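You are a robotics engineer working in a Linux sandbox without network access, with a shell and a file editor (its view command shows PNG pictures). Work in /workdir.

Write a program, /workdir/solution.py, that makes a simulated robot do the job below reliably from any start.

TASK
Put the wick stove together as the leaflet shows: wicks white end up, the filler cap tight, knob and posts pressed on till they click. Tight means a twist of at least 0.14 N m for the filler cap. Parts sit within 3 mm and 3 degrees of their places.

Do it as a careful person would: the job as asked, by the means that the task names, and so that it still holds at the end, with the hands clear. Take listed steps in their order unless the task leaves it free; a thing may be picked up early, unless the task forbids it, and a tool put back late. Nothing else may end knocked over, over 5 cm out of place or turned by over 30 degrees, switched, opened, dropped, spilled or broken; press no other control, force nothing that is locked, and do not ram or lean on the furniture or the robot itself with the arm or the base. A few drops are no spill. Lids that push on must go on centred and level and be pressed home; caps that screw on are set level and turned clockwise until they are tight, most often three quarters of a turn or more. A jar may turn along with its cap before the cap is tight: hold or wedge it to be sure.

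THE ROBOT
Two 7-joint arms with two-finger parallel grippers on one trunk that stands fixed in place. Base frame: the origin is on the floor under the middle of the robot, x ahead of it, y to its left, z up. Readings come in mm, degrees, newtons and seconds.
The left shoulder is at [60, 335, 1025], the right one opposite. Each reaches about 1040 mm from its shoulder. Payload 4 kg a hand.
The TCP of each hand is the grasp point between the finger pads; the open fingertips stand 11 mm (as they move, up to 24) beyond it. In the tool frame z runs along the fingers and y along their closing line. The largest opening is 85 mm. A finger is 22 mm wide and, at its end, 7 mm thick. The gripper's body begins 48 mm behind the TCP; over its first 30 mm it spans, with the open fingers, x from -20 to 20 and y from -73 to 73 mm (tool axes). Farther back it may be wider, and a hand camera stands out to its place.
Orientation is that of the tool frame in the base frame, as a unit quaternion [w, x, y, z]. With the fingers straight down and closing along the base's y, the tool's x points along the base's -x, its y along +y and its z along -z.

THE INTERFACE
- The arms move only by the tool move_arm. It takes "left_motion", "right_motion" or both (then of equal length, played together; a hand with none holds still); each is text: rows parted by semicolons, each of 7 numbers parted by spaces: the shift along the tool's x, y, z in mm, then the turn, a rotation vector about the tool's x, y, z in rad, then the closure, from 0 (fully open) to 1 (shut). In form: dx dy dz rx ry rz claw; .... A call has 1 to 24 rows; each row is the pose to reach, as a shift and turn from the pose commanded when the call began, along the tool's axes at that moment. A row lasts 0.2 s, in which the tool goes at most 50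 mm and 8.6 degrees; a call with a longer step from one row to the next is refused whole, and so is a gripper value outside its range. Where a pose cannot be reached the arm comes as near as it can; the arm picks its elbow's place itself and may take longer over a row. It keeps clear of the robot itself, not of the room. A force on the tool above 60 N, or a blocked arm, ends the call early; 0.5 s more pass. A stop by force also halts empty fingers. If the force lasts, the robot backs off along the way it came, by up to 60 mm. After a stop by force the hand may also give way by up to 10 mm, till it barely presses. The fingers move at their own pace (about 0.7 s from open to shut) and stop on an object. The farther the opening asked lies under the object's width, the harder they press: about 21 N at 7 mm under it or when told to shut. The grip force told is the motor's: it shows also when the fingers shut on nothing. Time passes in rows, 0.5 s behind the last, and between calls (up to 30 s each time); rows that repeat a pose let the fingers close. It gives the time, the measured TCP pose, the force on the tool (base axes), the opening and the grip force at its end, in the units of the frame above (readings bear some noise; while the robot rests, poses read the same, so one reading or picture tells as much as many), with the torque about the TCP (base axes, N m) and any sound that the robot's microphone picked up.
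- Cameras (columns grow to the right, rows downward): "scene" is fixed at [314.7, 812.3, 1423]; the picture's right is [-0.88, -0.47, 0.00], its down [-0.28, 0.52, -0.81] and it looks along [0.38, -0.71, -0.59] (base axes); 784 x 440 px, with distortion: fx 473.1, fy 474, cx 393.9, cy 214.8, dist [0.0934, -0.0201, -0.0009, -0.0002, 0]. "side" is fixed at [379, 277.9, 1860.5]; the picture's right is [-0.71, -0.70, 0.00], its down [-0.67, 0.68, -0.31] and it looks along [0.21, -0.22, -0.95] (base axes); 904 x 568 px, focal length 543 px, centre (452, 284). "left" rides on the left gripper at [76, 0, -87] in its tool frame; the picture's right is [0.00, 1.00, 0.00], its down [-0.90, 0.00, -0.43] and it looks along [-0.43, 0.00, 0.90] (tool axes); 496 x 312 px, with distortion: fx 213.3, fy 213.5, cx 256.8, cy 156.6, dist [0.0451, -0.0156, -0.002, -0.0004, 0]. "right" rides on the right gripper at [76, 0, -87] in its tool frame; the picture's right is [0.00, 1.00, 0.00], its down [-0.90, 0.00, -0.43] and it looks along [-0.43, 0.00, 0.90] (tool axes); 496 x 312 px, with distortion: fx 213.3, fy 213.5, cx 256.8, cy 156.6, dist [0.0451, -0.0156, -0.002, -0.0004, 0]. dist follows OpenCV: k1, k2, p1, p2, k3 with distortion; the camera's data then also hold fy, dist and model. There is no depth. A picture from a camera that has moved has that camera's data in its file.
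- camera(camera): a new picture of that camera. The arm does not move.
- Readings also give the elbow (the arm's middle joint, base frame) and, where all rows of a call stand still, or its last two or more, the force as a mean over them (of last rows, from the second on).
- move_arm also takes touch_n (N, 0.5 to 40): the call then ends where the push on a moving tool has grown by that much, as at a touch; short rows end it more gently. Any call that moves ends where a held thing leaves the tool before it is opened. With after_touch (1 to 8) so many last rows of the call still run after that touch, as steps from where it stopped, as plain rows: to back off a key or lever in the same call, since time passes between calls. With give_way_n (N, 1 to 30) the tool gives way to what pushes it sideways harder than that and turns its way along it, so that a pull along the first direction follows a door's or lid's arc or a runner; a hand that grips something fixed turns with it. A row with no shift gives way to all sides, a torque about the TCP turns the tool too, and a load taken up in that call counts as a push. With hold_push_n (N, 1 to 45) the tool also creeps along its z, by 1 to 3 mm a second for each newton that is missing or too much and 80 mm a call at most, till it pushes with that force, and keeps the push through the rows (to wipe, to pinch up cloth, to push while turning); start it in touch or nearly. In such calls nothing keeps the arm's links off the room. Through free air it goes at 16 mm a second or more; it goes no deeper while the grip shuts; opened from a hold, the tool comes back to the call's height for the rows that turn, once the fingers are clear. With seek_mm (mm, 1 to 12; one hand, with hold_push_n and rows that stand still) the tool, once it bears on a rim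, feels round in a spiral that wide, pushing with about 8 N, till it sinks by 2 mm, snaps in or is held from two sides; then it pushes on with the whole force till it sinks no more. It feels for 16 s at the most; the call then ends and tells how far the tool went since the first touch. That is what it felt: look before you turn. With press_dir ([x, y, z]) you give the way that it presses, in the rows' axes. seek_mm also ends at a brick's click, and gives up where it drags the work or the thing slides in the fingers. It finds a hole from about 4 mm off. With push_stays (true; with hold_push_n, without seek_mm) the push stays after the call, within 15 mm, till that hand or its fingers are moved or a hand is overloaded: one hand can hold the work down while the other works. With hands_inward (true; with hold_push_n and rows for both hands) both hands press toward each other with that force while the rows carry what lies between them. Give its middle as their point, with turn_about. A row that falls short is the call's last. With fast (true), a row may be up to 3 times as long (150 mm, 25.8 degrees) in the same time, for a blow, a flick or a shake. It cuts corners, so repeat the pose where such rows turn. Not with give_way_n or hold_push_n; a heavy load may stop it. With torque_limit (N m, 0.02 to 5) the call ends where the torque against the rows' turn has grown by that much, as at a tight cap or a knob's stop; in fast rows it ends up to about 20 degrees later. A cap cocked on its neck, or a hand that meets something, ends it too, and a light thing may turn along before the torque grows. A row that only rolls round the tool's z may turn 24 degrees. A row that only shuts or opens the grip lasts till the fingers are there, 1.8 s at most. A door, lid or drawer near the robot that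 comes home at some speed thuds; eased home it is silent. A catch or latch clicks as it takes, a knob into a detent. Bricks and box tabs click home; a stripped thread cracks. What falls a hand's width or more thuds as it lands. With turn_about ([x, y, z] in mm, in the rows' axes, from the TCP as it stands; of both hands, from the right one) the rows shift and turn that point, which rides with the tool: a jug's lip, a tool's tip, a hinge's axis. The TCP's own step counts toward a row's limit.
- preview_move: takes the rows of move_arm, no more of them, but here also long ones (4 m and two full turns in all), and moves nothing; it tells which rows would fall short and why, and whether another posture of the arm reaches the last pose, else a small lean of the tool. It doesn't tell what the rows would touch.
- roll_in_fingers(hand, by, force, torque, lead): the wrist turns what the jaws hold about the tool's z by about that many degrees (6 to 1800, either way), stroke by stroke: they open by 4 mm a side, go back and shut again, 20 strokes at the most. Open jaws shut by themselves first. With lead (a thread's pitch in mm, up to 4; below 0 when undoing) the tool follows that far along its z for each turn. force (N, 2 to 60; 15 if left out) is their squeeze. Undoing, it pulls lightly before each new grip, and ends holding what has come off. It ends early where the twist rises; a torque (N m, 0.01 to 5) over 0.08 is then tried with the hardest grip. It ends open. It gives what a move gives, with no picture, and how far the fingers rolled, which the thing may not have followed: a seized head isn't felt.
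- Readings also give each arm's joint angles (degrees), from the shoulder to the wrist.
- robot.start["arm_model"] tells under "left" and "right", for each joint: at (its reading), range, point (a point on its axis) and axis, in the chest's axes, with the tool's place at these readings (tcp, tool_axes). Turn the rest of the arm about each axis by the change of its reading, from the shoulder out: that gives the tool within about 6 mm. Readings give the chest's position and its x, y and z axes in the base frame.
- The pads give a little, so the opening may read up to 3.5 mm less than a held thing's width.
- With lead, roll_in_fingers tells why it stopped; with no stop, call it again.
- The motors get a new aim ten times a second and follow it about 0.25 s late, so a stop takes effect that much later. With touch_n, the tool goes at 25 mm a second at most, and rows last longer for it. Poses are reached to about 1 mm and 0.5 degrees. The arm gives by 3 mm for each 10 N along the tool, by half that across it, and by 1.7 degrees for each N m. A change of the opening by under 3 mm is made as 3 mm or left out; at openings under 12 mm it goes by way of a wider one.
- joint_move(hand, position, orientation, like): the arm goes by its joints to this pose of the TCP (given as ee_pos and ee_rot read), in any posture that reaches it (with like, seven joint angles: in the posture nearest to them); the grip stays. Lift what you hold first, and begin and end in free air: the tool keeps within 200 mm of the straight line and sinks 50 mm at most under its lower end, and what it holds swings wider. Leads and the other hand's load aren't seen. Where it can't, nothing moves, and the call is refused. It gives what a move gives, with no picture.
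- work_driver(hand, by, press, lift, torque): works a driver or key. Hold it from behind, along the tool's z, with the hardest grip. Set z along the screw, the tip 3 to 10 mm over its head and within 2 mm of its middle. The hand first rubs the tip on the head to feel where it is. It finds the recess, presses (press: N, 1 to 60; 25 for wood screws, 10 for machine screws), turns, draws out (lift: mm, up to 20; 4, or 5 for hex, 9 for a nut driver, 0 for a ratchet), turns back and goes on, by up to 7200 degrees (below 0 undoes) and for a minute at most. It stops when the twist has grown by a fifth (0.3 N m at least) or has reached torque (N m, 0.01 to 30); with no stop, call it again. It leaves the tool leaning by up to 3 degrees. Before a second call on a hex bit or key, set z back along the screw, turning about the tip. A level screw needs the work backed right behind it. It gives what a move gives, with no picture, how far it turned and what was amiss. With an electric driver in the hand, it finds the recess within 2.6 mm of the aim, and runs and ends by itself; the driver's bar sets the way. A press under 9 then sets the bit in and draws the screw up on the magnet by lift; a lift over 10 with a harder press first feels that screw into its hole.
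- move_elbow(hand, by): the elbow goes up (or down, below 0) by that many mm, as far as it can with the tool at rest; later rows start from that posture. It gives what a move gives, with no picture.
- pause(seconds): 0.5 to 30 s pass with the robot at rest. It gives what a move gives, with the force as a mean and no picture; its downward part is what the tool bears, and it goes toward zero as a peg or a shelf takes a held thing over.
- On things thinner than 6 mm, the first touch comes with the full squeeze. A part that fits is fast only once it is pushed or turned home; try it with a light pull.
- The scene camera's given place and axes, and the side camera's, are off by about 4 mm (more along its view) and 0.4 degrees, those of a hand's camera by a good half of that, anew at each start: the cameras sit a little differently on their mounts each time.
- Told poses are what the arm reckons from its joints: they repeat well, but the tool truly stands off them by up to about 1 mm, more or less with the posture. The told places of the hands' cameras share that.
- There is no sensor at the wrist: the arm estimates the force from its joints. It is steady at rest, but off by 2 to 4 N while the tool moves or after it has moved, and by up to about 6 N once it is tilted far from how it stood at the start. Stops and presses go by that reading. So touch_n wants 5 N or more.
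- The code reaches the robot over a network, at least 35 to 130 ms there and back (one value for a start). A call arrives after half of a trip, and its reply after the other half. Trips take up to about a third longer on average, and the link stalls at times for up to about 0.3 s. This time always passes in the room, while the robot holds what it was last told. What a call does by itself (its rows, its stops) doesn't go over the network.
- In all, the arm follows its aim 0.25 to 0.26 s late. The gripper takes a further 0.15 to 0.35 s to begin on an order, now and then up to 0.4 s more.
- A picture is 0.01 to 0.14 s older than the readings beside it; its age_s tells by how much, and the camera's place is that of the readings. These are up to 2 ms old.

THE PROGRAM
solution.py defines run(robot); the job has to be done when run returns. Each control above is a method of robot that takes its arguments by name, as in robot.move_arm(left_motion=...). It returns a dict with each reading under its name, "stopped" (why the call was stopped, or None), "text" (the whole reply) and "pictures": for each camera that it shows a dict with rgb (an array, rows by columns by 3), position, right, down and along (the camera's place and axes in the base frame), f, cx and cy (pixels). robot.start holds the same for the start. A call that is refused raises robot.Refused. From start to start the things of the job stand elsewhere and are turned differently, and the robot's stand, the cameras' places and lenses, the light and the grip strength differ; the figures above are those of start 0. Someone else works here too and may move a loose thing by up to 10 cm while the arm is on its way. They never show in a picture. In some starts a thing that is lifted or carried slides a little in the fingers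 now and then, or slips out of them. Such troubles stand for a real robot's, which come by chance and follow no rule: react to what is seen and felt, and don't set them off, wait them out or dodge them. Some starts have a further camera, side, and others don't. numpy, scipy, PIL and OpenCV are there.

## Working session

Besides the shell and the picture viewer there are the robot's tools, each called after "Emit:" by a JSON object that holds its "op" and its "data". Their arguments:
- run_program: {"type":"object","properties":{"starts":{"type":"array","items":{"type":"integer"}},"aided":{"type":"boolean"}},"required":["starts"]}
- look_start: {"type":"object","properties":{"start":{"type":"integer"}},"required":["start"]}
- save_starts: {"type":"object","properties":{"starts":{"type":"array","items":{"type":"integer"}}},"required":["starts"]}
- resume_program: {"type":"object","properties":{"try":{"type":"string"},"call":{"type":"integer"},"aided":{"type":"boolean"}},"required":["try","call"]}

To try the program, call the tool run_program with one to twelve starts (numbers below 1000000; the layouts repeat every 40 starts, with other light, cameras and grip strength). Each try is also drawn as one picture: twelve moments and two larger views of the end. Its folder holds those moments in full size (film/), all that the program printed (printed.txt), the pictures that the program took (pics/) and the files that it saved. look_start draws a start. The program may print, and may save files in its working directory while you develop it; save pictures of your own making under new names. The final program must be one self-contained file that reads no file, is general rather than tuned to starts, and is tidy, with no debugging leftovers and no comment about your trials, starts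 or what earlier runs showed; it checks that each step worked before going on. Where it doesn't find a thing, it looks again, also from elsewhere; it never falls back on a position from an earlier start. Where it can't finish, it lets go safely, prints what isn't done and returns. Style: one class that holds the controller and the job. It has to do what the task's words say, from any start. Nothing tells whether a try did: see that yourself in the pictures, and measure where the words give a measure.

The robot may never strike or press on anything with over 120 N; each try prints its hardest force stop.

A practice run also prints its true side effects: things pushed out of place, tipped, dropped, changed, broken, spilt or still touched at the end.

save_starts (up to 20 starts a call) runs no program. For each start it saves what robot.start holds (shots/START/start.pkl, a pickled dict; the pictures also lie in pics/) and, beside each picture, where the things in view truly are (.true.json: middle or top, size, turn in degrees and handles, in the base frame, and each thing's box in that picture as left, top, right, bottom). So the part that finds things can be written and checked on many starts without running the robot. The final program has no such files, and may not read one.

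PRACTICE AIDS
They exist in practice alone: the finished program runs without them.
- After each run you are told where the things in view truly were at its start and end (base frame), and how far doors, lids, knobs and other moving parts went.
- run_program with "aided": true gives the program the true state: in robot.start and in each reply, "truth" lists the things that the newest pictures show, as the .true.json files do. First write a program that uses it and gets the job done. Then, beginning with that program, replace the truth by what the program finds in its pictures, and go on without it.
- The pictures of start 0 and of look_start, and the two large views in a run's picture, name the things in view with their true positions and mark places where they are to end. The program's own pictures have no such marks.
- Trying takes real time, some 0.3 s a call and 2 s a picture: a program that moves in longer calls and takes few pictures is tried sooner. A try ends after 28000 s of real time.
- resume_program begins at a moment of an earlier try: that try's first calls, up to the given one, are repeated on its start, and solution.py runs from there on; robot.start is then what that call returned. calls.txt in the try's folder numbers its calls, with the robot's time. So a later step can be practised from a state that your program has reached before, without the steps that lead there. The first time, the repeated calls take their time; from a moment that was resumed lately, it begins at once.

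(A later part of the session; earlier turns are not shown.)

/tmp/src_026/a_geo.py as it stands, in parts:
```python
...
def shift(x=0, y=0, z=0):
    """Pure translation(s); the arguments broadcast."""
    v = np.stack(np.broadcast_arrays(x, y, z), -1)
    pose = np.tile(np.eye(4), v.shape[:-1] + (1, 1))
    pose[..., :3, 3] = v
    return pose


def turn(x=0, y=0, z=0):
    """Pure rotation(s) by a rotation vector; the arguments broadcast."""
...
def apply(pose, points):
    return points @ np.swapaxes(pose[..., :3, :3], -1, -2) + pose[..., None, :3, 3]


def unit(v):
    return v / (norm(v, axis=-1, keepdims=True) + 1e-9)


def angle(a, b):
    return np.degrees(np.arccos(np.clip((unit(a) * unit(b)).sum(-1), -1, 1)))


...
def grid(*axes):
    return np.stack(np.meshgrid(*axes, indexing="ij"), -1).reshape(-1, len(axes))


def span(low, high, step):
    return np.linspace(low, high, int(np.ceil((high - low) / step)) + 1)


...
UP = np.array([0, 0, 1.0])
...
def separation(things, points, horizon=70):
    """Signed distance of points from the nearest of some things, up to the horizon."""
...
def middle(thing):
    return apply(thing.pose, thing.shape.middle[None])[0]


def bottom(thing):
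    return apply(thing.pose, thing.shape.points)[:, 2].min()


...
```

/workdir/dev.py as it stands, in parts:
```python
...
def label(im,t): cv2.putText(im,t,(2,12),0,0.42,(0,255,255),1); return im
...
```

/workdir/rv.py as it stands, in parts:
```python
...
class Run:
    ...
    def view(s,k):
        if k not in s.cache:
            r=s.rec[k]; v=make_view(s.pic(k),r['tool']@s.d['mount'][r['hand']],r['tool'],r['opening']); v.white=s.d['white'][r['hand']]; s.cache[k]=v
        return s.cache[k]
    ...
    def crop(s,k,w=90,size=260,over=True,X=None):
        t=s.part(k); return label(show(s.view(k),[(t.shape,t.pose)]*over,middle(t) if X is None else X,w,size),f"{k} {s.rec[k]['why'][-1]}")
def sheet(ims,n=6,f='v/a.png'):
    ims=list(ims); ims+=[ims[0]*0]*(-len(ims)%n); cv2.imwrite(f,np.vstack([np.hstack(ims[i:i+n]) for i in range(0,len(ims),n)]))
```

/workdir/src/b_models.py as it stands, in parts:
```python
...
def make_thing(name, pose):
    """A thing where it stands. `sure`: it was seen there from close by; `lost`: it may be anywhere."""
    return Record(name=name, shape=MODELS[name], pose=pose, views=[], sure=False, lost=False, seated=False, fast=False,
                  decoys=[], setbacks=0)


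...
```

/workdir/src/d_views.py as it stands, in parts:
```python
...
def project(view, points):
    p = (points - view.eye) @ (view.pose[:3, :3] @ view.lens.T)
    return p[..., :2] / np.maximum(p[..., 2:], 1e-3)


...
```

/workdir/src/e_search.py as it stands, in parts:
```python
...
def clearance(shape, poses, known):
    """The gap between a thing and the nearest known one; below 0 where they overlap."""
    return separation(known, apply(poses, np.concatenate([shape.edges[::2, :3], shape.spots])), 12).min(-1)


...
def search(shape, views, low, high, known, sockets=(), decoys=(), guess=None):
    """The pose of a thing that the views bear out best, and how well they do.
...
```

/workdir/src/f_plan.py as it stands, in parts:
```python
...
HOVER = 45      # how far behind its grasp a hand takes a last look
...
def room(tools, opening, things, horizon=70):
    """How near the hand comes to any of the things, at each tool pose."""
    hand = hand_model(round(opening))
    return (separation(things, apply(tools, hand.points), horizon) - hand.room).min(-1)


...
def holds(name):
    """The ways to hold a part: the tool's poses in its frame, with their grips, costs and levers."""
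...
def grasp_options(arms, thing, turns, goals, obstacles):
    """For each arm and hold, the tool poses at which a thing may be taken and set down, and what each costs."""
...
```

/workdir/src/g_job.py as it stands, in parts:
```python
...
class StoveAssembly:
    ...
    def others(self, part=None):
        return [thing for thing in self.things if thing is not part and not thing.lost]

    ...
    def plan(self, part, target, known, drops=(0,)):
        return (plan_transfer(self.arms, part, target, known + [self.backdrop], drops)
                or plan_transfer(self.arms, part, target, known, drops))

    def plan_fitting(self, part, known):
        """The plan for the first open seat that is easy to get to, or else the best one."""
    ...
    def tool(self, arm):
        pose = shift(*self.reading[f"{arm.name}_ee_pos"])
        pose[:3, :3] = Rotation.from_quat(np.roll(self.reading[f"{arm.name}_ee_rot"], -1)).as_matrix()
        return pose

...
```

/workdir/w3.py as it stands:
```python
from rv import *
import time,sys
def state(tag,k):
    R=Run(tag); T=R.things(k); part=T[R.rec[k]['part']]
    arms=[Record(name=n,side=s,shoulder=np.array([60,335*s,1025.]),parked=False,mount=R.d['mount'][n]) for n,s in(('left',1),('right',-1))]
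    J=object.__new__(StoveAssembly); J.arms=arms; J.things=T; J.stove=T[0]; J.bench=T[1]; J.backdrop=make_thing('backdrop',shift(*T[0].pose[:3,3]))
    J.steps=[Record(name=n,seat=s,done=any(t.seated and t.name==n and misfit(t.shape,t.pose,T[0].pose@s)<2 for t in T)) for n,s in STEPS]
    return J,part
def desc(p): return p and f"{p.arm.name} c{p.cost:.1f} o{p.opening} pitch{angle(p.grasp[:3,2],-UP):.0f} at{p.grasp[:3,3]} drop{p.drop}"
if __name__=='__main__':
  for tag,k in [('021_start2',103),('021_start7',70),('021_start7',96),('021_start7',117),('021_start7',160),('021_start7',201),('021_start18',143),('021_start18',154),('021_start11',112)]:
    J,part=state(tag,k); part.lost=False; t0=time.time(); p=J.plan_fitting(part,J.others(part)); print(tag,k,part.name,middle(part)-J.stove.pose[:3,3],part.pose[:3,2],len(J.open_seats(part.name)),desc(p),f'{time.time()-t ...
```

```bash
cd /workdir; sed -n '/locate post rack/,$p' runs/027_start57/log.txt | cut -c1-190; echo; cat runs/027_start102/log.txt | cut -c1-190
```

```text
504/120 locate post rack [ -59.5 -351.7   82. ] T0 {'ev': 0.28, 's': 0.37} 
524/128  plan_fitting post right c1.0 w12/28 pitch15 at[  4.4   0.  154.6] drop0
529/129  pick ev0.12 moved[ 0.6  0.4 -0.4] w12.1 f28.9 err[ 1.6 -0.1 -0.3] T0/0
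531/129    ! ['heard: thud', 'stopped in row 7 (right hand): the held thing left the tool']
531/129 TROUBLE bring>insert>travel it slipped out of the fingers {'ev': 0.12, 's': 0.37}
531/129   find_in_holes False {'ev': 0.12, 's': 0.37}
558/139  locate post [  43.8 -153.     5.9] T90 {'ev': 0.12, 's': 0.7} err[ 0.9 -0.9 -0.1] T90/90 cpu62
558/139  plan_fitting post none
558/139 TROUBLE bring>lay_aside there is no way to take it {'ev': 0.12, 's': 0.7}
558/139   find_in_holes False {'ev': 0.12, 's': 0.7}
583/149  locate post [  44.6 -153.9    6. ] T90 {'ev': 0.12, 's': 0.6} err[ 1.5 -1.9  0. ] T90/90 cpu54
583/149  plan_fitting post none
591/150   pick ev0.3 moved[-1.4 -1.1 -3.9] w11.7 f28.8 err[ 0.5 -2.8 -1.3] T88/90
598/150  lay_aside done cpu101
598/150   find_in_holes False {'ev': 0.3, 's': 0.6}
622/160  locate post [-181.2 -189.2    6. ] T90 {'ev': 0.3, 's': 0.55} err[3.6 1.3 0. ] T90/90 cpu48
622/160  plan_fitting post left c5.8 w12/28 pitch60 at[21.5  0.  87.9] drop0
631/161  pick ev0.33 moved[-1.1 -1.2  2.1] w11.7 f28.8 err[ 2.3 -0.   1.3] T91/90
636/162    sight hold[-0.1 -0.1  0.2]r[ 0.  -0.1 -0.1] err[-0.6  1.2 -0.5] T1/179
639/163   register [-1.3 -2.6  1.1]r[ 0.1 -0.   0. ] err[-0.5  1.4 -0.6] T0/179
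641/163    tap True z68.1 F[-0.8, -1.3, 1.6]
642/163  press False F[-1.1, 0.2, 18.2]
646/164  confirm ev0.24 misfit0.29 err[-7.4 20.8  3.1] T0/162
652/164   press False F[1.2, -0.1, 1.5]
655/164 TROUBLE secure>press_from_above it doesn't click {'ev': 0.24, 's': 0.55}
655/164  plan_fitting post right c1.3 w12/28 pitch15 at[  4.4  -0.  154.6] drop0
663/165  pick ev0.14 moved[ 0.8  0.7 -0.5] w12.1 f29.2 err[-111.4 -407.9  -59.4] T1/162
668/166    sight hold[ 3.3 -1.1  0.8]r[0.4 1.3 0.1] err[10.7  2.3 29.1] T2/162
671/167   register [-0.3  0.4  0.2]r[0.1 0.  0.1] err[-6.2 21.5 25.2] T0/162
673/167    tap True z77.7 F[-0.1, 2.5, 3.0]
676/167    tap True z77.7 F[0.3, 1.5, 3.0]
679/167    tap True z61.6 F[-1.5, 1.0, 2.7]
680/167  press False F[-4.2, -1.0, 25.0]
684/168 TROUBLE bring>confirm it can't be seen on its seat {'ev': 0.04, 's': 0.55}
688/170   find_in_holes False {'ev': 0.09, 's': 0.55}
717/180  locate post [  5.  212.2   5.9] T90 {'ev': 0.09, 's': 0.63} err[ -45.3  157.2 -135. ] T90/162 cpu61
717/180  plan_fitting post none
726/181   pick ev0.16 moved[-0.5 -1.5 -2. ] w11.7 f29.0 err[ -46.2  155.5 -134.8] T88/162
732/181  lay_aside done cpu106
732/181   find_in_holes False {'ev': 0.16, 's': 0.63}
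758/191  locate post [-182.9 -188.1    5.6] T90 {'ev': 0.16, 's': 0.8} err[-234.1 -244.5 -135.3] T90/162 cpu47
758/191  plan_fitting post left c5.0 w12/28 pitch60 at[ 14.9   0.  146.6] drop0
769/192  pick ev0.33 moved[-0.7 -2.5 -3.4] w11.7 f29.1 err[-234.7 -246.4 -139.4] T91/162
774/193    sight hold[ 3.2  0.2 -4.6]r[-0.   2.2  0. ] err[-134.6  -41.1   29.7] T2/162
777/194   register [ 0.6 -0.5  0.2]r[-0.  0.  0.] err[-140.4  -55.8   25.3] T0/162
779/194    tap True z78.8 F[0.4, -2.0, 0.7]
782/194    tap True z79.3 F[-0.6, -1.2, -1.0]
785/194    tap True z64.7 F[-0.5, -2.4, -0.1]
786/194    ! ['heard: snap']
786/194  press True F[2.9, -2.4, -0.4]
789/195  confirm ev0.33 misfit0.13 err[-141.6  -54.8    3.1] T0/162
789/195  plan_fitting post right c1.3 w12/28 pitch15 at[  4.4  -0.  154.6] drop0
799/196  pick ev0.15 moved[ 1.   0.5 -0.5] w12.1 f28.9 err[-110.6 -447.   -59.4] T1/162
803/196 TROUBLE bring>insert it slipped out of the fingers {'ev': 0.15, 's': 0.8}
808/198   find_in_holes False {'ev': 0.14, 's': 0.8}
832/208  locate post [ 60.8  63.2 144.2] T9 {'ev': 0.14, 's': 0.33} err[9.8 8.5 3. ] T9/162 cpu63
832/208  plan_fitting post right c1.8 w12/28 pitch15 at[  1.6  -0.9 159.8] drop0
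837/209 TROUBLE bring>pick the fingers met something on their way {'ev': 0.18, 's': 0.33}
841/211   find_in_holes False {'ev': 0.1, 's': 0.33}
868/221  locate post [ 97.5 -12.   68.9] T90 {'ev': 0.1, 's': 0.71} err[ 44.  -67.9 -72.1] T90/162 cpu62
868/221  plan_fitting post right c4.9 w12/28 pitch60 at[ 14.9   0.  146.6] drop0
877/222  pick ev0.4 moved[-2.3 -0.6 -2. ] w11.7 f28.1 err[ 43.2 -68.2 -74.2] T90/162
883/223    sight hold[-1.1 -0.1  1.2]r[ 0.  -0.7  0. ] err[   2.9 -118.6   30.8] T1/162
886/224   register [ 0.2 -0.   0.6]r[-0.1  0.  -0.1] err[  -8.2 -134.9   24.4] T0/162
888/224    tap True z62.8 F[0.4, 0.7, 3.6]
889/224    ! ['heard: snap']
889/224  press True F[0.0, 1.1, 1.9]
892/225  confirm ev0.4 misfit0.17 err[  -7.3 -134.6    3.3] T0/162
897/227   find_in_holes False {'ev': 0.1, 's': 0.71}
921/237  locate post [ 53.9  54.4 150. ] T19 {'ev': 0.1, 's': 0.35} err[ 1.2 -0.7  8.4] T19/162 cpu58
921/237  plan_fitting post right c2.9 w12/28 pitch15 at[  0.7  -2.8 161.6] drop0
923/238 TROUBLE bring>pick it is no longer in its place {'ev': 0.12, 's': 0.35}
927/240   find_in_holes False {'ev': 0.1, 's': 0.35}
953/250  locate post [ 54.   53.4 153.2] T18 {'ev': 0.1, 's': 0.42} err[ 1.2 -1.7 11.9] T18/162 cpu77
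953/250  plan_fitting post right c3.0 w12/28 pitch15 at[  0.7  -2.8 161.6] drop0
960/251  pick ev0.11 moved[-0.5  1.2 -0.3] w12.1 f29.1 err[ 1.  -1.  11.4] T19/162
965/252    sight hold[-0.9  0.3 -0.3]r[-0.1 -0.4 -0. ] err[-4.2 -1.6 11.9] T0/177
968/253   register [-0.   0.6 -0. ]r[ 0.   0.  -0.4] err[-0.6 -1.5 12.2] T0/179
970/253    tap True z90.1 F[-1.0, 2.1, 2.4]
973/253    tap True z67.0 F[-0.9, 2.4, 3.7]
974/253  press False F[-2.4, 2.6, 21.8]
978/254 TROUBLE bring>confirm it can't be seen on its seat {'ev': 0.08, 's': 0.42}
982/256   find_in_holes False {'ev': 0.08, 's': 0.42}
1006/266  locate post [ 23.4  73.5 149.6] T15 {'ev': 0.08, 's': 0.42} err[-1.7  1.4  7.3] T15/164 cpu77
1006/266  plan_fitting post left c2.4 w12/28 pitch0 at[  1.9   7.1 158.6] drop0
1010/267 TROUBLE bring>pick it is no longer in its place {'ev': 0.11, 's': 0.42}
1014/269   find_in_holes False {'ev': 0.07, 's': 0.42}
1036/279  locate post [ 23.8  73.4 146.9] T17 {'ev': 0.07, 's': 0.34} err[-1.2  1.3  4.6] T17/164 cpu75
1036/279  plan_fitting post left c2.6 w12/28 pitch30 at[ 7.1 12.2 97.4] drop0 cpu6
1043/280  pick ev0.38 moved[-1.1 -1.5  1.3] w11.7 f28.8 err[-1.1  0.9  6.3] T16/164
1048/281    sight hold[-1.6  0.   0.6]r[-0. -1. -0.] err[0.1 0.4 7.5] T1/179
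1051/282   register [-2.4 -1.  -0.1]r[0.1 0.  0.5] err[0.5 0.9 7.4] T0/180
1053/282    tap True z70.9 F[1.5, -3.1, 0.4]
1056/282    tap True z76.4 F[1.4, -2.2, 1.0]
1059/282    tap True z76.9 F[0.4, -1.7, 2.4]
1062/282    tap True z76.9 F[0.3, -1.4, 1.2]
1065/282    tap True z76.4 F[2.9, -1.8, 1.6]
1068/282    tap True z76.0 F[1.2, -2.0, 1.2]
1071/282    tap True z76.9 F[-0.1, -2.2, 1.9]
1075/283    sight hold[ 4.3  0.4 15.4]r[-0.1 -2.1  0.1] err[ 3.2  3.5 -1.9] T2/170
1078/284   register [-2.4 -0.4 -0.1]r[0.1 0.1 0.7] err[ 1.7  4.1 -0.8] T0/172
1080/284    tap True z76.8 F[0.3, -1.3, 0.5]
1083/284    tap True z76.4 F[-0.6, -1.9, 1.0]
1086/284    tap True z76.7 F[0.7, -2.5, 2.5]
1089/284    tap True z76.5 F[0.6, -2.9, 0.5]
1092/284    tap True z75.5 F[0.9, -1.1, 0.6]
1095/284    tap True z76.0 F[0.2, -1.0, 2.4]
1098/284    tap True z66.9 F[0.8, -2.3, 1.3]
1099/284  press False F[-2.6, -4.7, 19.6]
1101/284    ! ['heard: thud']
1103/285 TROUBLE bring>confirm it can't be seen on its seat {'ev': 0.03, 's': 0.34}
1108/287   find_in_holes False {'ev': 0.02, 's': 0.34}
1133/297  locate post [ 28.9 143.2   5.9] T90 {'ev': 0.02, 's': 0.67} err[-1.2  3.5  0. ] T90/90 cpu71
1133/297  plan_fitting post none
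1133/297 TROUBLE bring>lay_aside there is no way to take it {'ev': 0.02, 's': 0.67}
1133/297   find_in_holes False {'ev': 0.02, 's': 0.67}
1158/307  locate post [ 27.9 143.4   5.7] T90 {'ev': 0.02, 's': 0.68} err[-2.2  3.7 -0.3] T90/90 cpu70
1158/307  plan_fitting post none
1158/307 TROUBLE bring>lay_aside there is no way to take it {'ev': 0.02, 's': 0.68}
1158/307   find_in_holes False {'ev': 0.02, 's': 0.68}
1184/317  locate post [ 28.  143.7   5.9] T90 {'ev': 0.02, 's': 0.66} err[-2.2  4.  -0.1] T90/90 cpu76
1184/317  plan_fitting post none
1184/317 TROUBLE bring>lay_aside there is no way to take it {'ev': 0.02, 's': 0.66}
1184/317   find_in_holes False {'ev': 0.02, 's': 0.66}
1209/327  locate post [ 28.4 143.6   5.8] T90 {'ev': 0.02, 's': 0.67} err[-1.7  3.9 -0.1] T90/90 cpu76
1209/327  plan_fitting post none
1209/327 TROUBLE bring>lay_aside there is no way to take it {'ev': 0.02, 's': 0.67}
1209/327   find_in_holes False {'ev': 0.02, 's': 0.67}
1234/337  locate post [ 28.3 143.5   6. ] T90 {'ev': 0.02, 's': 0.65} err[-1.8  3.7  0. ] T90/90 cpu71
1234/337  plan_fitting post none
1234/337 TROUBLE bring>lay_aside there is no way to take it {'ev': 0.02, 's': 0.65}
1237/337 END t3303.8 real3422 cpu1581 mem412

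26/10 take_stock S[614.  -19.4 742.9] yaw0.0  cpu76
43/14  locate knob [ -41.4 -448.4    0.8] T90 {'ev': 0, 's': 0.51} err[0.4 0.8 0.7] T90/86 cpu6
43/14  plan_fitting knob right c3.6 w26/42 pitch60 at[20.4 -5.5 12.7] drop0
50/15  pick ev0.45 moved[ 0.2  0.4 -1.1] w25.5 f35.7 err[ 0.7  1.3 -0.2] T88/86
51/15    ! ['stopped in row 4 (right hand): the held thing left the tool']
51/15 TROUBLE bring>insert>travel it slipped out of the fingers {'ev': 0.45, 's': 0.51}
88/27  locate knob [ -66.7 -475.    -3.5] T180 {'ev': 0.45, 's': 0.63} err[0.3 0.6 1.4] T180/180 cpu40
88/27  plan_fitting knob none
88/27 TROUBLE bring>lay_aside there is no way to take it {'ev': 0.45, 's': 0.63}
106/31  locate knob [ -66.6 -474.9   -3.5] T180 {'ev': 0.45, 's': 0.62} err[0.4 0.6 1.4] T180/180 cpu6
106/31  plan_fitting knob none
106/31 TROUBLE bring>lay_aside there is no way to take it {'ev': 0.45, 's': 0.62}
143/43  locate knob [ -66.8 -474.9   -3.5] T180 {'ev': 0.45, 's': 0.6} err[0.2 0.7 1.4] T180/180 cpu37
143/43  plan_fitting knob none
143/43 TROUBLE bring>lay_aside there is no way to take it {'ev': 0.45, 's': 0.6}
161/47  locate knob [ -66.7 -475.    -3.4] T180 {'ev': 0.45, 's': 0.61} err[0.3 0.6 1.5] T180/180
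161/47  plan_fitting knob none
161/47 TROUBLE bring>lay_aside there is no way to take it {'ev': 0.45, 's': 0.61}
177/51  locate knob [ -66.7 -475.    -3.4] T180 {'ev': 0.45, 's': 0.62} err[0.3 0.5 1.5] T180/180
177/51  plan_fitting knob none
177/51 TROUBLE bring>lay_aside there is no way to take it {'ev': 0.45, 's': 0.62}
214/63  locate knob [ -66.8 -475.    -3.5] T180 {'ev': 0.45, 's': 0.6} err[0.2 0.5 1.4] T180/180 cpu40
214/63  plan_fitting knob none
214/63 TROUBLE bring>lay_aside there is no way to take it {'ev': 0.45, 's': 0.6}
231/67  locate knob [ -66.7 -474.9   -3.5] T180 {'ev': 0.45, 's': 0.62} err[0.3 0.7 1.4] T180/180 cpu7
231/67  plan_fitting knob none
231/67 TROUBLE bring>lay_aside there is no way to take it {'ev': 0.45, 's': 0.62}
247/71  locate knob [ -66.7 -475.    -3.5] T180 {'ev': 0.45, 's': 0.6} err[0.3 0.5 1.4] T180/180 cpu7
247/71  plan_fitting knob none
247/71 TROUBLE bring>lay_aside there is no way to take it {'ev': 0.45, 's': 0.6}
251/71 END t686.2 real711 cpu241 mem274
```

```bash
cd /workdir && sed -n '/locate post rack/,$p' runs/027_start107/log.txt | cut -c1-170; grep -h "locate post rack" runs/027*/log.txt
```

```text
645/155 locate post rack [ -60.7 -349.6   82.2] T0 {'ev': 0.24, 's': 0.39} 
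665/163  plan_fitting post right c2.6 w12/28 pitch30 at[  3.2   3.2 156.9] drop0
670/164  pick ev0.23 moved[0.5 0.2 0.3] w12.0 f38.7 err[-0.  -1.1  0.3] T0/0
672/164    ! ['stopped in row 8 (right hand): the held thing left the tool']
672/164 TROUBLE bring>insert>travel it slipped out of the fingers {'ev': 0.23, 's': 0.39}
672/164   find_in_holes False {'ev': 0.23, 's': 0.39}
673/164    ! ['heard: thud, thud']
696/174 TROUBLE bring>locate it isn't where it seemed to be {'ev': 0.23, 's': 0.03}
696/174   find_in_holes False {'ev': 0.23, 's': 0.03}
721/184 TROUBLE bring>locate it isn't where it seemed to be {'ev': 0.23, 's': 0.13}
721/184  plan_fitting post right c2.6 w12/28 pitch30 at[  3.2   3.2 156.9] drop0
727/185  pick ev0.23 moved[0.3 0.1 0.2] w12.0 f38.9 err[757.6 195.9 818.2] T0/90
732/186    sight hold[-0.   0.1 -0. ]r[-0. -0. -0.] err[837.9 628.5 907.9] T0/90
735/187   register [0.1 0.1 0.1]r[ 0.  0. -0.] err[863.5 623.5 902.2] T0/90
737/187    tap True z63.4 F[1.8, 0.4, 1.4]
738/187    ! ['heard: snap']
738/187  press True F[-4.1, -3.7, 19.0]
742/188  confirm ev0.23 misfit0.02 err[863.5 623.4 879.8] T0/90
742/188  plan_fitting post right c0.7 w12/28 pitch15 at[  1.9   1.9 147.8] drop0
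749/189  pick ev0.18 moved[0.3 0.1 0. ] w12.0 f38.2 err[757.3 156.1 818. ] T0/90
754/190    sight hold[-1.4  0.4 -1. ]r[-0.2 -0.5 -0.1] err[691.8 544.9 907.7] T1/90
757/191   register [-0.1 -0.1  0.5]r[ 0.   0.  -0.2] err[728.3 545.7 900.6] T0/90
759/191    tap True z63.8 F[-0.1, 0.5, 1.3]
760/191    ! ['heard: snap']
760/191  press True F[-2.9, -0.9, 2.0]
763/192  confirm ev0.18 misfit0.20 err[728.7 546.1 879.6] T1/90
769/194   find_in_holes False {'ev': 0.08, 's': 0.13}
793/204  locate post [ -70.4 -355.7   39.1] T90 {'ev': 0.08, 's': 0.22} err[747.9 189.8 774.9] T90/90 cpu63
793/204  plan_fitting post right c4.5 w12/28 pitch60 at[20.8  5.6 87.9] drop0
795/205 TROUBLE bring>pick it is no longer in its place {'ev': 0.08, 's': 0.22}
802/207   find_in_holes False {'ev': 0.1, 's': 0.22}
826/217  locate post [ -70.8 -358.4   39.3] T90 {'ev': 0.1, 's': 0.22} err[747.5 187.1 775.2] T90/90 cpu65
826/217  plan_fitting post right c4.4 w12/28 pitch60 at[20.8  5.6 87.9] drop0
828/218 TROUBLE bring>pick it is no longer in its place {'ev': 0.08, 's': 0.22}
835/220   find_in_holes False {'ev': 0.1, 's': 0.22}
859/230  locate post [ -70.2 -378.1   41.1] T90 {'ev': 0.1, 's': 0.19} err[748.1 167.4 776.9] T90/90 cpu61
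859/230  plan_fitting post right c4.2 w12/28 pitch60 at[20.8 -5.6 87.9] drop0
868/231 TROUBLE bring>pick the fingers missed it {'ev': 0.13, 's': 0.19}
875/233   find_in_holes False {'ev': 0.1, 's': 0.19}
900/243  locate post [ -70.5 -358.8   39. ] T90 {'ev': 0.1, 's': 0.22} err[747.8 186.8 774.8] T90/90 cpu64
900/243  plan_fitting post right c4.5 w12/28 pitch60 at[20.8  5.6 87.9] drop0
910/244 TROUBLE bring>pick the fingers missed it {'ev': 0.09, 's': 0.22}
917/246   find_in_holes False {'ev': 0.09, 's': 0.22}
941/256  locate post [ -69.2 -366.2   39.1] T90 {'ev': 0.09, 's': 0.21} err[749.  179.2 774.9] T90/90 cpu65
941/256  plan_fitting post right c4.5 w12/28 pitch60 at[20.8 -5.6 87.9] drop0
943/257 TROUBLE bring>pick it is no longer in its place {'ev': 0.03, 's': 0.21}
950/259   find_in_holes False {'ev': 0.09, 's': 0.21}
974/269  locate post [ -69.8 -358.4   39. ] T90 {'ev': 0.09, 's': 0.22} err[748.5 187.1 774.8] T90/90 cpu69
974/269  plan_fitting post right c4.5 w12/28 pitch60 at[20.8  5.6 87.9] drop0
983/270 TROUBLE bring>pick the fingers missed it {'ev': 0.09, 's': 0.22}
990/272   find_in_holes False {'ev': 0.11, 's': 0.22}
1014/282  locate post [ -68.5 -358.9   39.1] T90 {'ev': 0.11, 's': 0.21} err[749.8 186.6 774.9] T90/90 cpu61
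1014/282  plan_fitting post right c4.9 w12/28 pitch60 at[ 14.4   3.9 146.6] drop0
1023/283 TROUBLE bring>pick the fingers missed it {'ev': 0.09, 's': 0.21}
1030/285   find_in_holes False {'ev': 0.1, 's': 0.21}
1055/295  locate post [ -69.2 -358.5   39.4] T90 {'ev': 0.1, 's': 0.2} err[749.1 187.1 775.2] T90/90 cpu64
1055/295  plan_fitting post right c4.4 w12/28 pitch60 at[20.8  5.6 87.9] drop0
1057/296 TROUBLE bring>pick it is no longer in its place {'ev': 0.08, 's': 0.2}
1064/298   find_in_holes False {'ev': 0.1, 's': 0.2}
1088/308  locate post [ 136.7 -335.9    5.6] T90 {'ev': 0.1, 's': 0.13} err[955.2 209.7 741.4] T90/90 cpu64
1088/308  plan_fitting post none
1088/308 TROUBLE bring>lay_aside there is no way to take it {'ev': 0.1, 's': 0.13}
1091/308 END t2710.8 real2456 cpu962 mem392
548/128 locate post rack [ -61.3 -350.4   82. ] T0 {'ev': 0.25, 's': 0.36} 
645/155 locate post rack [ -60.7 -349.6   82.2] T0 {'ev': 0.24, 's': 0.39} 
566/136 locate post rack [ -59.9 -349.1   82. ] T0 {'ev': 0.24, 's': 0.35} 
516/120 locate post rack [ -59.7 -350.6   82. ] T0 {'ev': 0.22, 's': 0.37} 
510/120 locate post rack [ -59.5 -350.2   82. ] T0 {'ev': 0.23, 's': 0.37} 
504/120 locate post rack [ -59.5 -351.7   82. ] T0 {'ev': 0.28, 's': 0.37} 
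511/120 locate post rack [ -59.8 -349.1   82. ] T0 {'ev': 0.24, 's': 0.37} 
```

```bash
cd /workdir && cat > q3.py <<'EOF'
import glob,re,collections
C=collections.Counter(); N=collections.Counter(); nr=0
for f in sorted(glob.glob('runs/02[2-9]*/log.txt')):
    L=open(f).read().split('\n'); cur=None; nr+=1
    for i,l in enumerate(L):
        m=re.search(r'plan_fitting (.*?) (left|right) c',l)
        if m: cur=m.group(1); N[cur]+=1
        if 'slipped' in l:
            C[cur]+=1
            nx=[x for x in L[i+1:i+8] if ' locate '+cur in x]
            print(f[5:-8],cur,'|',l.split('TROUBLE')[1].split(' it')[0],re.findall(r'row \d+',L[i-1]),'->',nx and re.search(r'\[.*?\] T\d+',nx[0]).group(0))
print(nr,C,N)
EOF
python3 q3.py
```

```text
022_start2 knob |  bring>insert>travel ['row 7'] -> [-121.    83.6    8.7] T179
022_start2 inner chimney |  bring>insert>travel ['row 5'] -> [-143.8 -468.7   30.6] T0
022_start2 post |  bring>insert>travel ['row 9'] -> [125.1 -62.9   4.3] T91
022_start23 wick |  bring>insert>travel ['row 5'] -> [-140.5  290.3   31.9] T0
022_start8 knob |  bring>insert>travel ['row 5'] -> [-186.1  115.8    8.6] T0
022_start8 post |  bring>insert>travel ['row 4'] -> [ -59.6 -349.6   82.2] T0
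023_start68 post |  bring>insert>travel ['row 5'] -> []
023_start68 post |  bring>insert>travel ['row 5'] -> []
024_start106 outer chimney |  bring>insert>travel ['row 5'] -> [  66.5 -179.1   45.4] T1
024_start74 post |  bring>insert>travel ['row 9'] -> [  15.4 -145.3   45.7] T60
024_start75 flame spreader |  bring>insert>travel ['row 4'] -> [-142.5 -367.3   13.2] T1
024_start76 wick |  bring>insert>travel ['row 7'] -> [-195.9  181.8   51.8] T148
024_start80 knob |  bring>insert>travel ['row 7'] -> [-161.7    8.2    8.5] T0
025_start44 heat shield |  bring>insert>travel ['row 6'] -> [  78.8 -323.3   52.5] T0
025_start49 heat shield |  bring>insert>travel ['row 5'] -> [  59.6 -352.3   52.5] T0
025_start55 flame spreader |  bring>insert>travel ['row 6'] -> [ -29.1 -232.4   13. ] T0
025_start55 flame spreader |  bring>insert>travel ['row 5'] -> [-189.  -100.3   13.1] T0
027_start102 knob |  bring>insert>travel ['row 4'] -> [ -66.7 -475.    -3.5] T180
027_start107 flame spreader |  bring>insert>travel ['row 8'] -> [-189.1 -217.6   13.2] T0
027_start107 flame spreader |  bring>insert>travel ['row 6'] -> [-191.8 -216.2   14.4] T1
027_start107 post |  bring>insert>travel ['row 8'] -> []
027_start109 wick |  bring>insert>travel ['row 4'] -> [-140.2  254.3   31.9] T0
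027_start111 pan support |  bring>insert>travel ['row 4'] -> [ 16.6 253.1   9.1] T0
027_start57 post |  bring>insert>travel ['row 7'] -> [  43.8 -153.     5.9] T90
027_start57 post |  bring>insert [] -> [ 60.8  63.2 144.2] T9
48 Counter({'post': 8, 'flame spreader': 5, 'knob': 4, 'wick': 3, 'heat shield': 2, 'inner chimney': 1, 'outer chimney': 1, 'pan support': 1}) Counter({'wick': 379, 'post': 170, 'knob': 56, 'flame spreader': 56, 'outer chimney': 56, 'inner chimney': 52, 'filler cap': 50, 'heat shield': 49, 'pan support': 43})
```

```bash
cd /workdir && nproc && free -g | head -2 && cat > q4.py <<'EOF'
from w3 import *
J,part=state('027_start102',28); part.lost=False
print(part.name,middle(part),part.pose[:3,2])
shape,known=part.shape,J.others(part)
spots = J.stove.pose[:3, 3] + grid(span(-185, 60, 20), span(-390, 390, 20), [0])
gaps = separation(known[:1] + known[2:], spots + 15 * UP, shape.radius + 70)
spot = spots[np.argmax(gaps - norm(spots - [520, 0, spots[0, 2]], axis=1) / 20)]
print(spot,gaps.max())
for rotation in [np.eye(4)] + list(turn(z=np.arange(0, 360, 45)) @ turn(y=90)):
    points = apply(rotation, shape.points - shape.middle)
    pose = shift(*spot - points[:, 2].min() * UP) @ rotation @ shift(*-shape.middle)
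    t0=time.time(); first=J.plan(part,pose,known); second=J.plan_fitting(make_thing(part.name,pose),known)
    print(pose[:3,2],desc(first),'|',desc(second),f'{time.time()-t0:.0f}s')
print(sorted({round(angle(w.tool[:3,2],-UP)) for w in holds('knob')}))
EOF
python3 q4.py
```

```text
2
               total        used        free      shared  buff/cache   available
Mem:               3           0           3           0           0           3
knob [ 547.29 -494.43  739.39] [ 0.  0. -1.]
[ 429.01 -129.45  742.89] 85.53222456700907
[0. 0. 1.] None | right c1.1 o42 pitch0 at[ 0.    0.   29.22] drop0 0s
[1. 0. 0.] None | right c5.4 o42 pitch60 at[22.39  6.   12.1 ] drop0 1s
[0.71 0.71 0.  ] None | left c3.0 o42 pitch60 at[21.13 -0.   12.65] drop0 0s
[0. 1. 0.] None | None 1s
[-0.71  0.71  0.  ] None | right c3.5 o42 pitch30 at[15.91 -4.26 22.73] drop0 1s
[-1.  0.  0.] None | left c2.3 o42 pitch30 at[13.88  0.   22.03] drop0 0s
[-0.71 -0.71  0.  ] None | left c2.5 o42 pitch45 at[16.78  0.   18.  ] drop0 0s
[-0. -1.  0.] None | right c2.9 o42 pitch45 at[16.78 -0.   18.  ] drop0 0s
[ 0.71 -0.71  0.  ] None | right c3.0 o42 pitch45 at[16.78  0.   18.  ] drop0 0s
[0, 15, 30, 45, 60, 75, 90, 105, 120, 135, 150, 165, 180]
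```

```bash
cd /workdir && cat > q4.py <<'EOF'
from w3 import *
J,part=state('027_start102',28); part.lost=False
shape,known=part.shape,J.others(part)
for t in known: print(t.name,middle(t)-J.stove.pose[:3,3])
print(clearance(shape,part.pose,known), bottom(part)-J.stove.pose[2,3])
spot=np.array([429,-129,742.9])
rotation=turn(z=180)@turn(y=90)
points = apply(rotation, shape.points - shape.middle)
target = shift(*spot - points[:, 2].min() * UP) @ rotation @ shift(*-shape.middle)
turns = turn(z=np.arange(0, 360, 15)); goals=target@turns
ways=holds('knob')
opts=list(grasp_options(J.arms,part,turns,goals,known))
for o,w in zip(opts[len(ways):],ways):
    a,b=o.costs[0].min(),o.costs[1].min()
    if np.isfinite(a) : print(o.arm.name,round(angle(w.tool[:3,2],-UP)),w.tool[:3,3],round(w.cost,2),round(a,2),round(b,2))
EOF
python3 q4.py | head -70
```

```text
stove [ 0.13 -0.   57.25]
bench [ 125. -165. -200.]
wick rack [-159.59  235.41   31.98]
post rack [ -60.01 -349.89   82.21]
heat shield [  47.03 -335.7    48.37]
pan support [ 45.34 251.35   8.78]
outer chimney [  70.43 -200.15   45.01]
inner chimney [-170.22    4.2    42.73]
flame spreader [-120.17 -390.63   10.82]
filler cap [-192.1   443.94   -5.01]
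0.0 -12.0
right 180 [ 0.    0.   -7.72] 1.07 0.02 inf
right 180 [  0.     0.   -11.22] 1.2 0.02 inf
right 165 [ -5.23   0.   -10.54] 1.2 0.15 inf
right 165 [  5.23   0.   -10.54] 1.2 0.0 inf
right 180 [  0.     0.   -13.72] 1.45 0.01 inf
right 165 [ -5.88   0.   -12.95] 1.45 0.15 inf
right 150 [-11.36   0.   -10.68] 1.45 0.64 inf
right 150 [ 11.36   0.   -10.68] 1.45 0.06 inf
right 165 [  5.88   0.   -12.95] 1.45 0.0 inf
right 180 [ 5.5   0.   -9.22] 1.33 0.01 inf
right 165 [  0.6    0.   -10.03] 1.33 0.15 inf
right 180 [-5.5   0.   -9.22] 1.33 0.02 inf
right 165 [ -0.6    0.   -10.03] 1.33 0.0 inf
right 180 [  7.4    0.   -11.12] 1.5 0.01 inf
right 165 [  1.94   0.   -12.35] 1.5 0.14 inf
right 150 [ -3.65   0.   -12.13] 1.5 0.63 inf
right 180 [ -7.4    0.   -11.12] 1.5 0.02 inf
right 120 [13.73  0.   -7.47] 1.5 0.91 inf
right 135 [  9.     0.   -10.46] 1.45 0.35 inf
right 150 [  3.65   0.   -12.13] 1.5 0.06 inf
right 165 [ -1.94   0.   -12.35] 1.5 0.0 inf
right 180 [  8.9    0.   -12.62] 1.71 0.01 inf
right 165 [  3.     0.   -14.19] 1.71 0.13 inf
right 150 [ -3.1    0.   -14.18] 1.71 0.62 inf
right 165 [14.19  0.   -9.58] 1.78 0.0 inf
right 180 [ -8.9    0.   -12.62] 1.71 0.02 inf
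right 165 [-14.19   0.    -9.58] 1.78 0.17 inf
right 120 [14.28  0.   -9.52] 1.71 0.91 inf
right 135 [  9.     0.   -12.58] 1.65 0.35 inf
right 150 [  3.1    0.   -14.18] 1.71 0.06 inf
right 165 [ -3.     0.   -14.19] 1.71 0.0 inf
```

```bash
cd /workdir && cat > q4.py <<'EOF'
from w3 import *
J,part=state('027_start102',28); part.lost=False
shape,known=part.shape,J.others(part)
spot=np.array([429,-129,742.9])
ways=holds('knob'); turns = turn(z=np.arange(0, 360, 15)); backs=shift(z=-np.array([0, HOVER / 2, HOVER]))
for yaw in (0,45,90,270,315):
  rotation=turn(z=yaw)@turn(y=90)
  points = apply(rotation, shape.points - shape.middle)
  target = shift(*spot - points[:, 2].min() * UP) @ rotation @ shift(*-shape.middle)
  goals=target@turns
  opts=list(grasp_options(J.arms,part,turns,goals,known))
  for o,w in zip(opts,ways*2):
    a,b=o.costs[0].min(),o.costs[1].min()
    if np.isfinite(a+b):
        ra=room(o.picks[np.isfinite(o.costs[0])][:,None]@backs,35,known).min(1).max()
        rb=room(o.places[np.isfinite(o.costs[1])][:,None]@backs,34,known).min(1).max()
        print(yaw,o.arm.name,round(angle(w.tool[:3,2],-UP)),w.tool[:3,3],round(w.cost,2),round(a,2),round(b,2),'room',round(ra,1),round(rb,1))
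EOF
python3 q4.py | head -70
```

```text
0 left 120 [-13.73   0.    -7.47] 1.5 16.01 0.17 room -16.4 1.3
0 left 120 [13.73  0.   -7.47] 1.5 16.05 0.41 room -24.6 1.3
0 left 120 [-14.28   0.    -9.52] 1.71 15.94 0.17 room -16.8 1.8
0 left 120 [14.28  0.   -9.52] 1.71 15.99 0.41 room -22.6 1.8
45 left 120 [-13.73   0.    -7.47] 1.5 16.01 0.06 room -16.4 1.3
45 left 120 [13.73  0.   -7.47] 1.5 16.05 0.62 room -24.6 1.3
45 left 120 [-14.28   0.    -9.52] 1.71 15.94 0.06 room -16.8 1.8
45 left 120 [14.28  0.   -9.52] 1.71 15.99 0.62 room -22.6 1.8
90 right 150 [-11.36   0.   -10.68] 1.45 0.64 0.93 room 2.3 -12.7
270 left 120 [-13.73   0.    -7.47] 1.5 16.01 0.54 room -16.4 -4.6
270 left 120 [13.73  0.   -7.47] 1.5 16.05 0.75 room -24.6 -2.8
270 left 120 [-14.28   0.    -9.52] 1.71 15.94 0.54 room -16.8 -4.5
270 left 120 [14.28  0.   -9.52] 1.71 15.99 0.75 room -22.6 -3.9
270 right 150 [-11.36   0.   -10.68] 1.45 0.64 0.97 room 2.3 -47.3
315 right 150 [-11.36   0.   -10.68] 1.45 0.64 0.91 room 2.3 -4.8
```

```bash
cd /workdir && cat > q4.py <<'EOF'
from w3 import *
for tag,k in (('027_start57',140),('027_start57',298)):
    J,part=state(tag,k); part.lost=False
    shape,known=part.shape,J.others(part)
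    print(middle(part)-J.stove.pose[:3,3],part.pose[:3,2],clearance(shape,part.pose,known[:1]),[ (t.name,np.round(middle(t)-J.stove.pose[:3,3])) for t in known if not t.seated][2:])
    ways=holds('post'); turns = turn(z=np.arange(0, 360, 15)); backs=shift(z=-np.array([0, HOVER / 2, HOVER]))
    opts=list(grasp_options(J.arms,part,turns,J.stove.pose[None]@shift(-185,-150,6)@turn(y=90),known)); out=[]
    for o,w in zip(opts,ways*2):
        ok=np.isfinite(o.costs[0])
        if ok.any():
            r=room(o.picks[ok][:,None]@backs,21,known).min(1)
            if r.max()>0.6: out.append((r.max(),o.arm.name,round(angle(w.tool[:3,2],-UP)),w.tool[:3,3],round(w.cost,2),o.costs[0][ok][r.argmax()]))
    print(len(ways),len(out))
    for x in sorted(out,key=lambda x:-x[0])[:6]: print(x)
EOF
python3 q4.py | head -70; python3 - <<'EOF'
from rv import *
R=Run('027_start57')
sheet([R.crop(k,200,330) for k in (138,139,159,160,161,162,296,297,163,164,252,253)],6)
EOF
```

```text
[  43.84 -153.01    5.89] [0.9  0.44 0.  ] 12.0 [('pan support', array([ 54., 253.,   9.])), ('wick block', array([-161.,  235.,   13.])), ('post block', array([ -59., -352.,   18.])), ('post', array([ -59., -352.,   82.])), ('post', array([ -60., -392.,   82.]))]
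466 0
[ 28.91 143.23   5.95] [-1.    0.08  0.  ] 12.0 [('pan support', array([ 54., 253.,   9.])), ('wick block', array([-161.,  235.,   13.])), ('post block', array([ -59., -352.,   18.]))]
466 0
```

View /workdir/v/a.png

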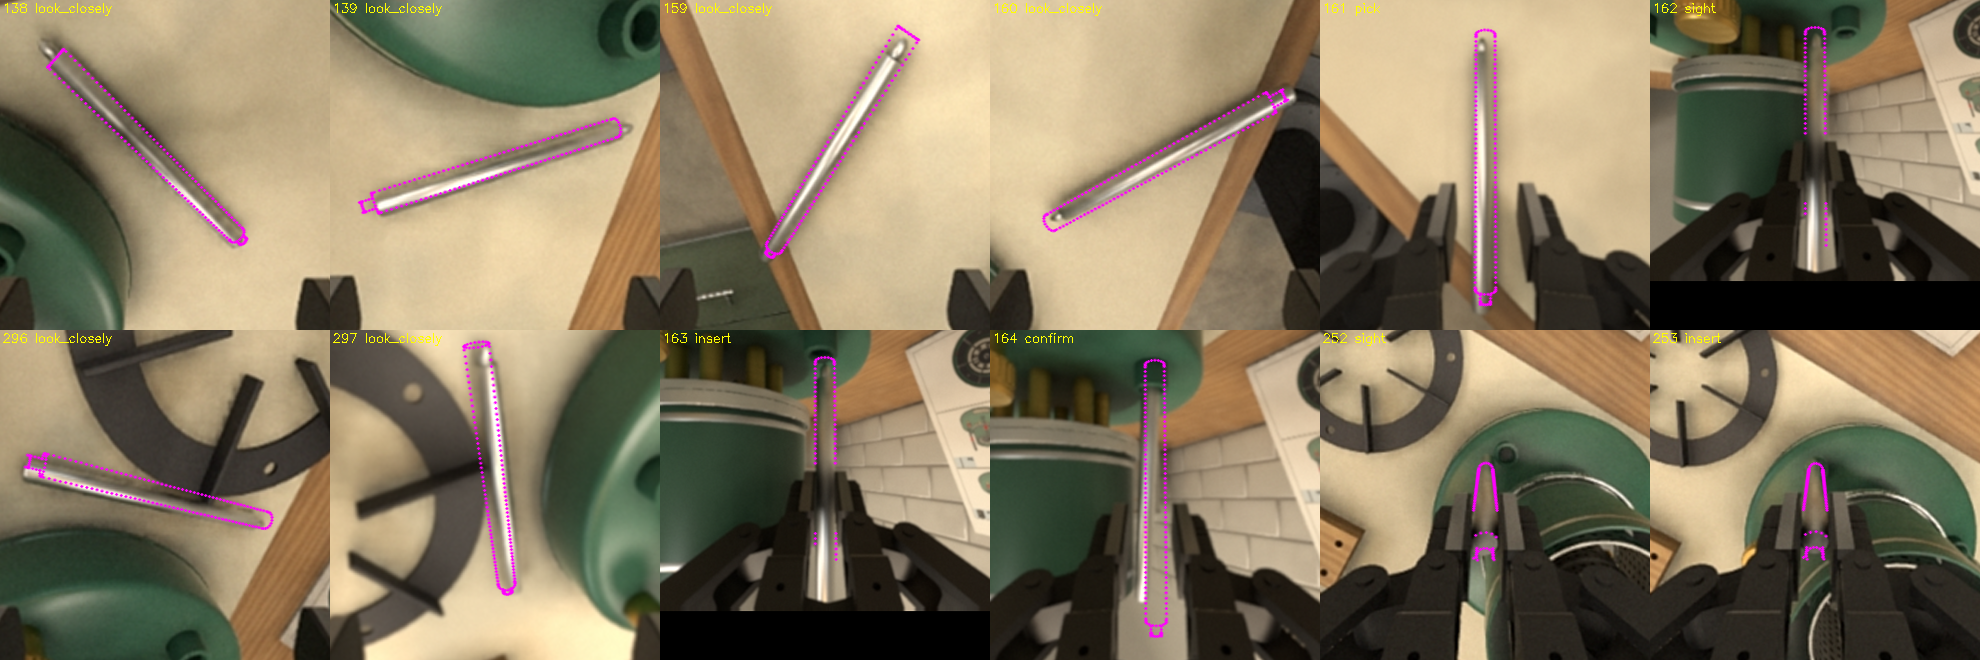

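```bash
cd /workdir && cat > q5.py <<'EOF'
from rv import *
cases=[]
for d in sorted(glob.glob('runs/02*_start*')):
    L=open(d+'/log.txt').read().split('\n')
    ks=[int(l.split()[0].split('/')[1]) for l in L if ' locate post [' in l and ('T90' in l or 'T89' in l or 'T91' in l)]
    if ks and os.path.exists(d+'/rec.pkl'): print(d,ks)
R=Run('027_start57'); print([u for u in R.rec[139]['truth'] if 'post' in u['name']])
EOF
python3 q5.py
```

```text
runs/020_start11 [148, 161, 174, 187, 200, 213]
runs/021_start11 [111, 132]
runs/021_start18 [142, 153, 172, 183]
runs/021_start2 [132, 149, 162, 175]
runs/022_start2 [136]
runs/027_start107 [204, 217, 230, 243, 256, 269, 282, 295, 308]
runs/027_start57 [139, 149, 160, 180, 191, 221, 297, 307, 317, 327, 337]
[{'name': 'support post', 'centre': [607.0, -172.0, 748.0], 'size': [12.0, 12.0, 165.0], 'yaw': -63.0, 'tilt': 90, 'foot_top_z': [742.0, 754.0]}]
```

```bash
cd /workdir && cat > q5.py <<'EOF'
from rv import *
C=[('021_start11',111),('021_start11',132),('021_start18',142),('021_start18',153),('021_start18',172),('021_start18',183),('021_start2',132),('021_start2',162),('022_start2',136),('027_start57',139),('027_start57',160),('027_start57',180),('027_start57',191),('027_start57',221),('027_start57',297)]
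def strip(v,P,L=200,W=30,s=3.2):
    # rectified strip along the rod, facing the eye
    c=apply(P,np.array([[0,0,82.]]))[0]; a=P[:3,2]; n=unit(np.cross(a,v.eye-c))
    t,u=np.meshgrid(np.arange(-L/2,L/2,1/s),np.arange(-W/2,W/2,1/s))
    px=project(v,c+t[...,None]*a+u[...,None]*n).astype(np.float32)
    return cv2.remap(v.image,px,None,cv2.INTER_CUBIC).clip(0,255).astype(np.uint8)[...,::-1].copy()
if __name__=='__main__':
  ims=[]
  for tag,k in C:
    R=Run(tag); P=R.part(k+1).pose
    for j in (k-1,k,k+1):
        ims.append(label(strip(R.view(j),P),f"{tag[2:]} {j}"))
  sheet(ims,3)
EOF
python3 q5.py
```

```text
(no output)
```

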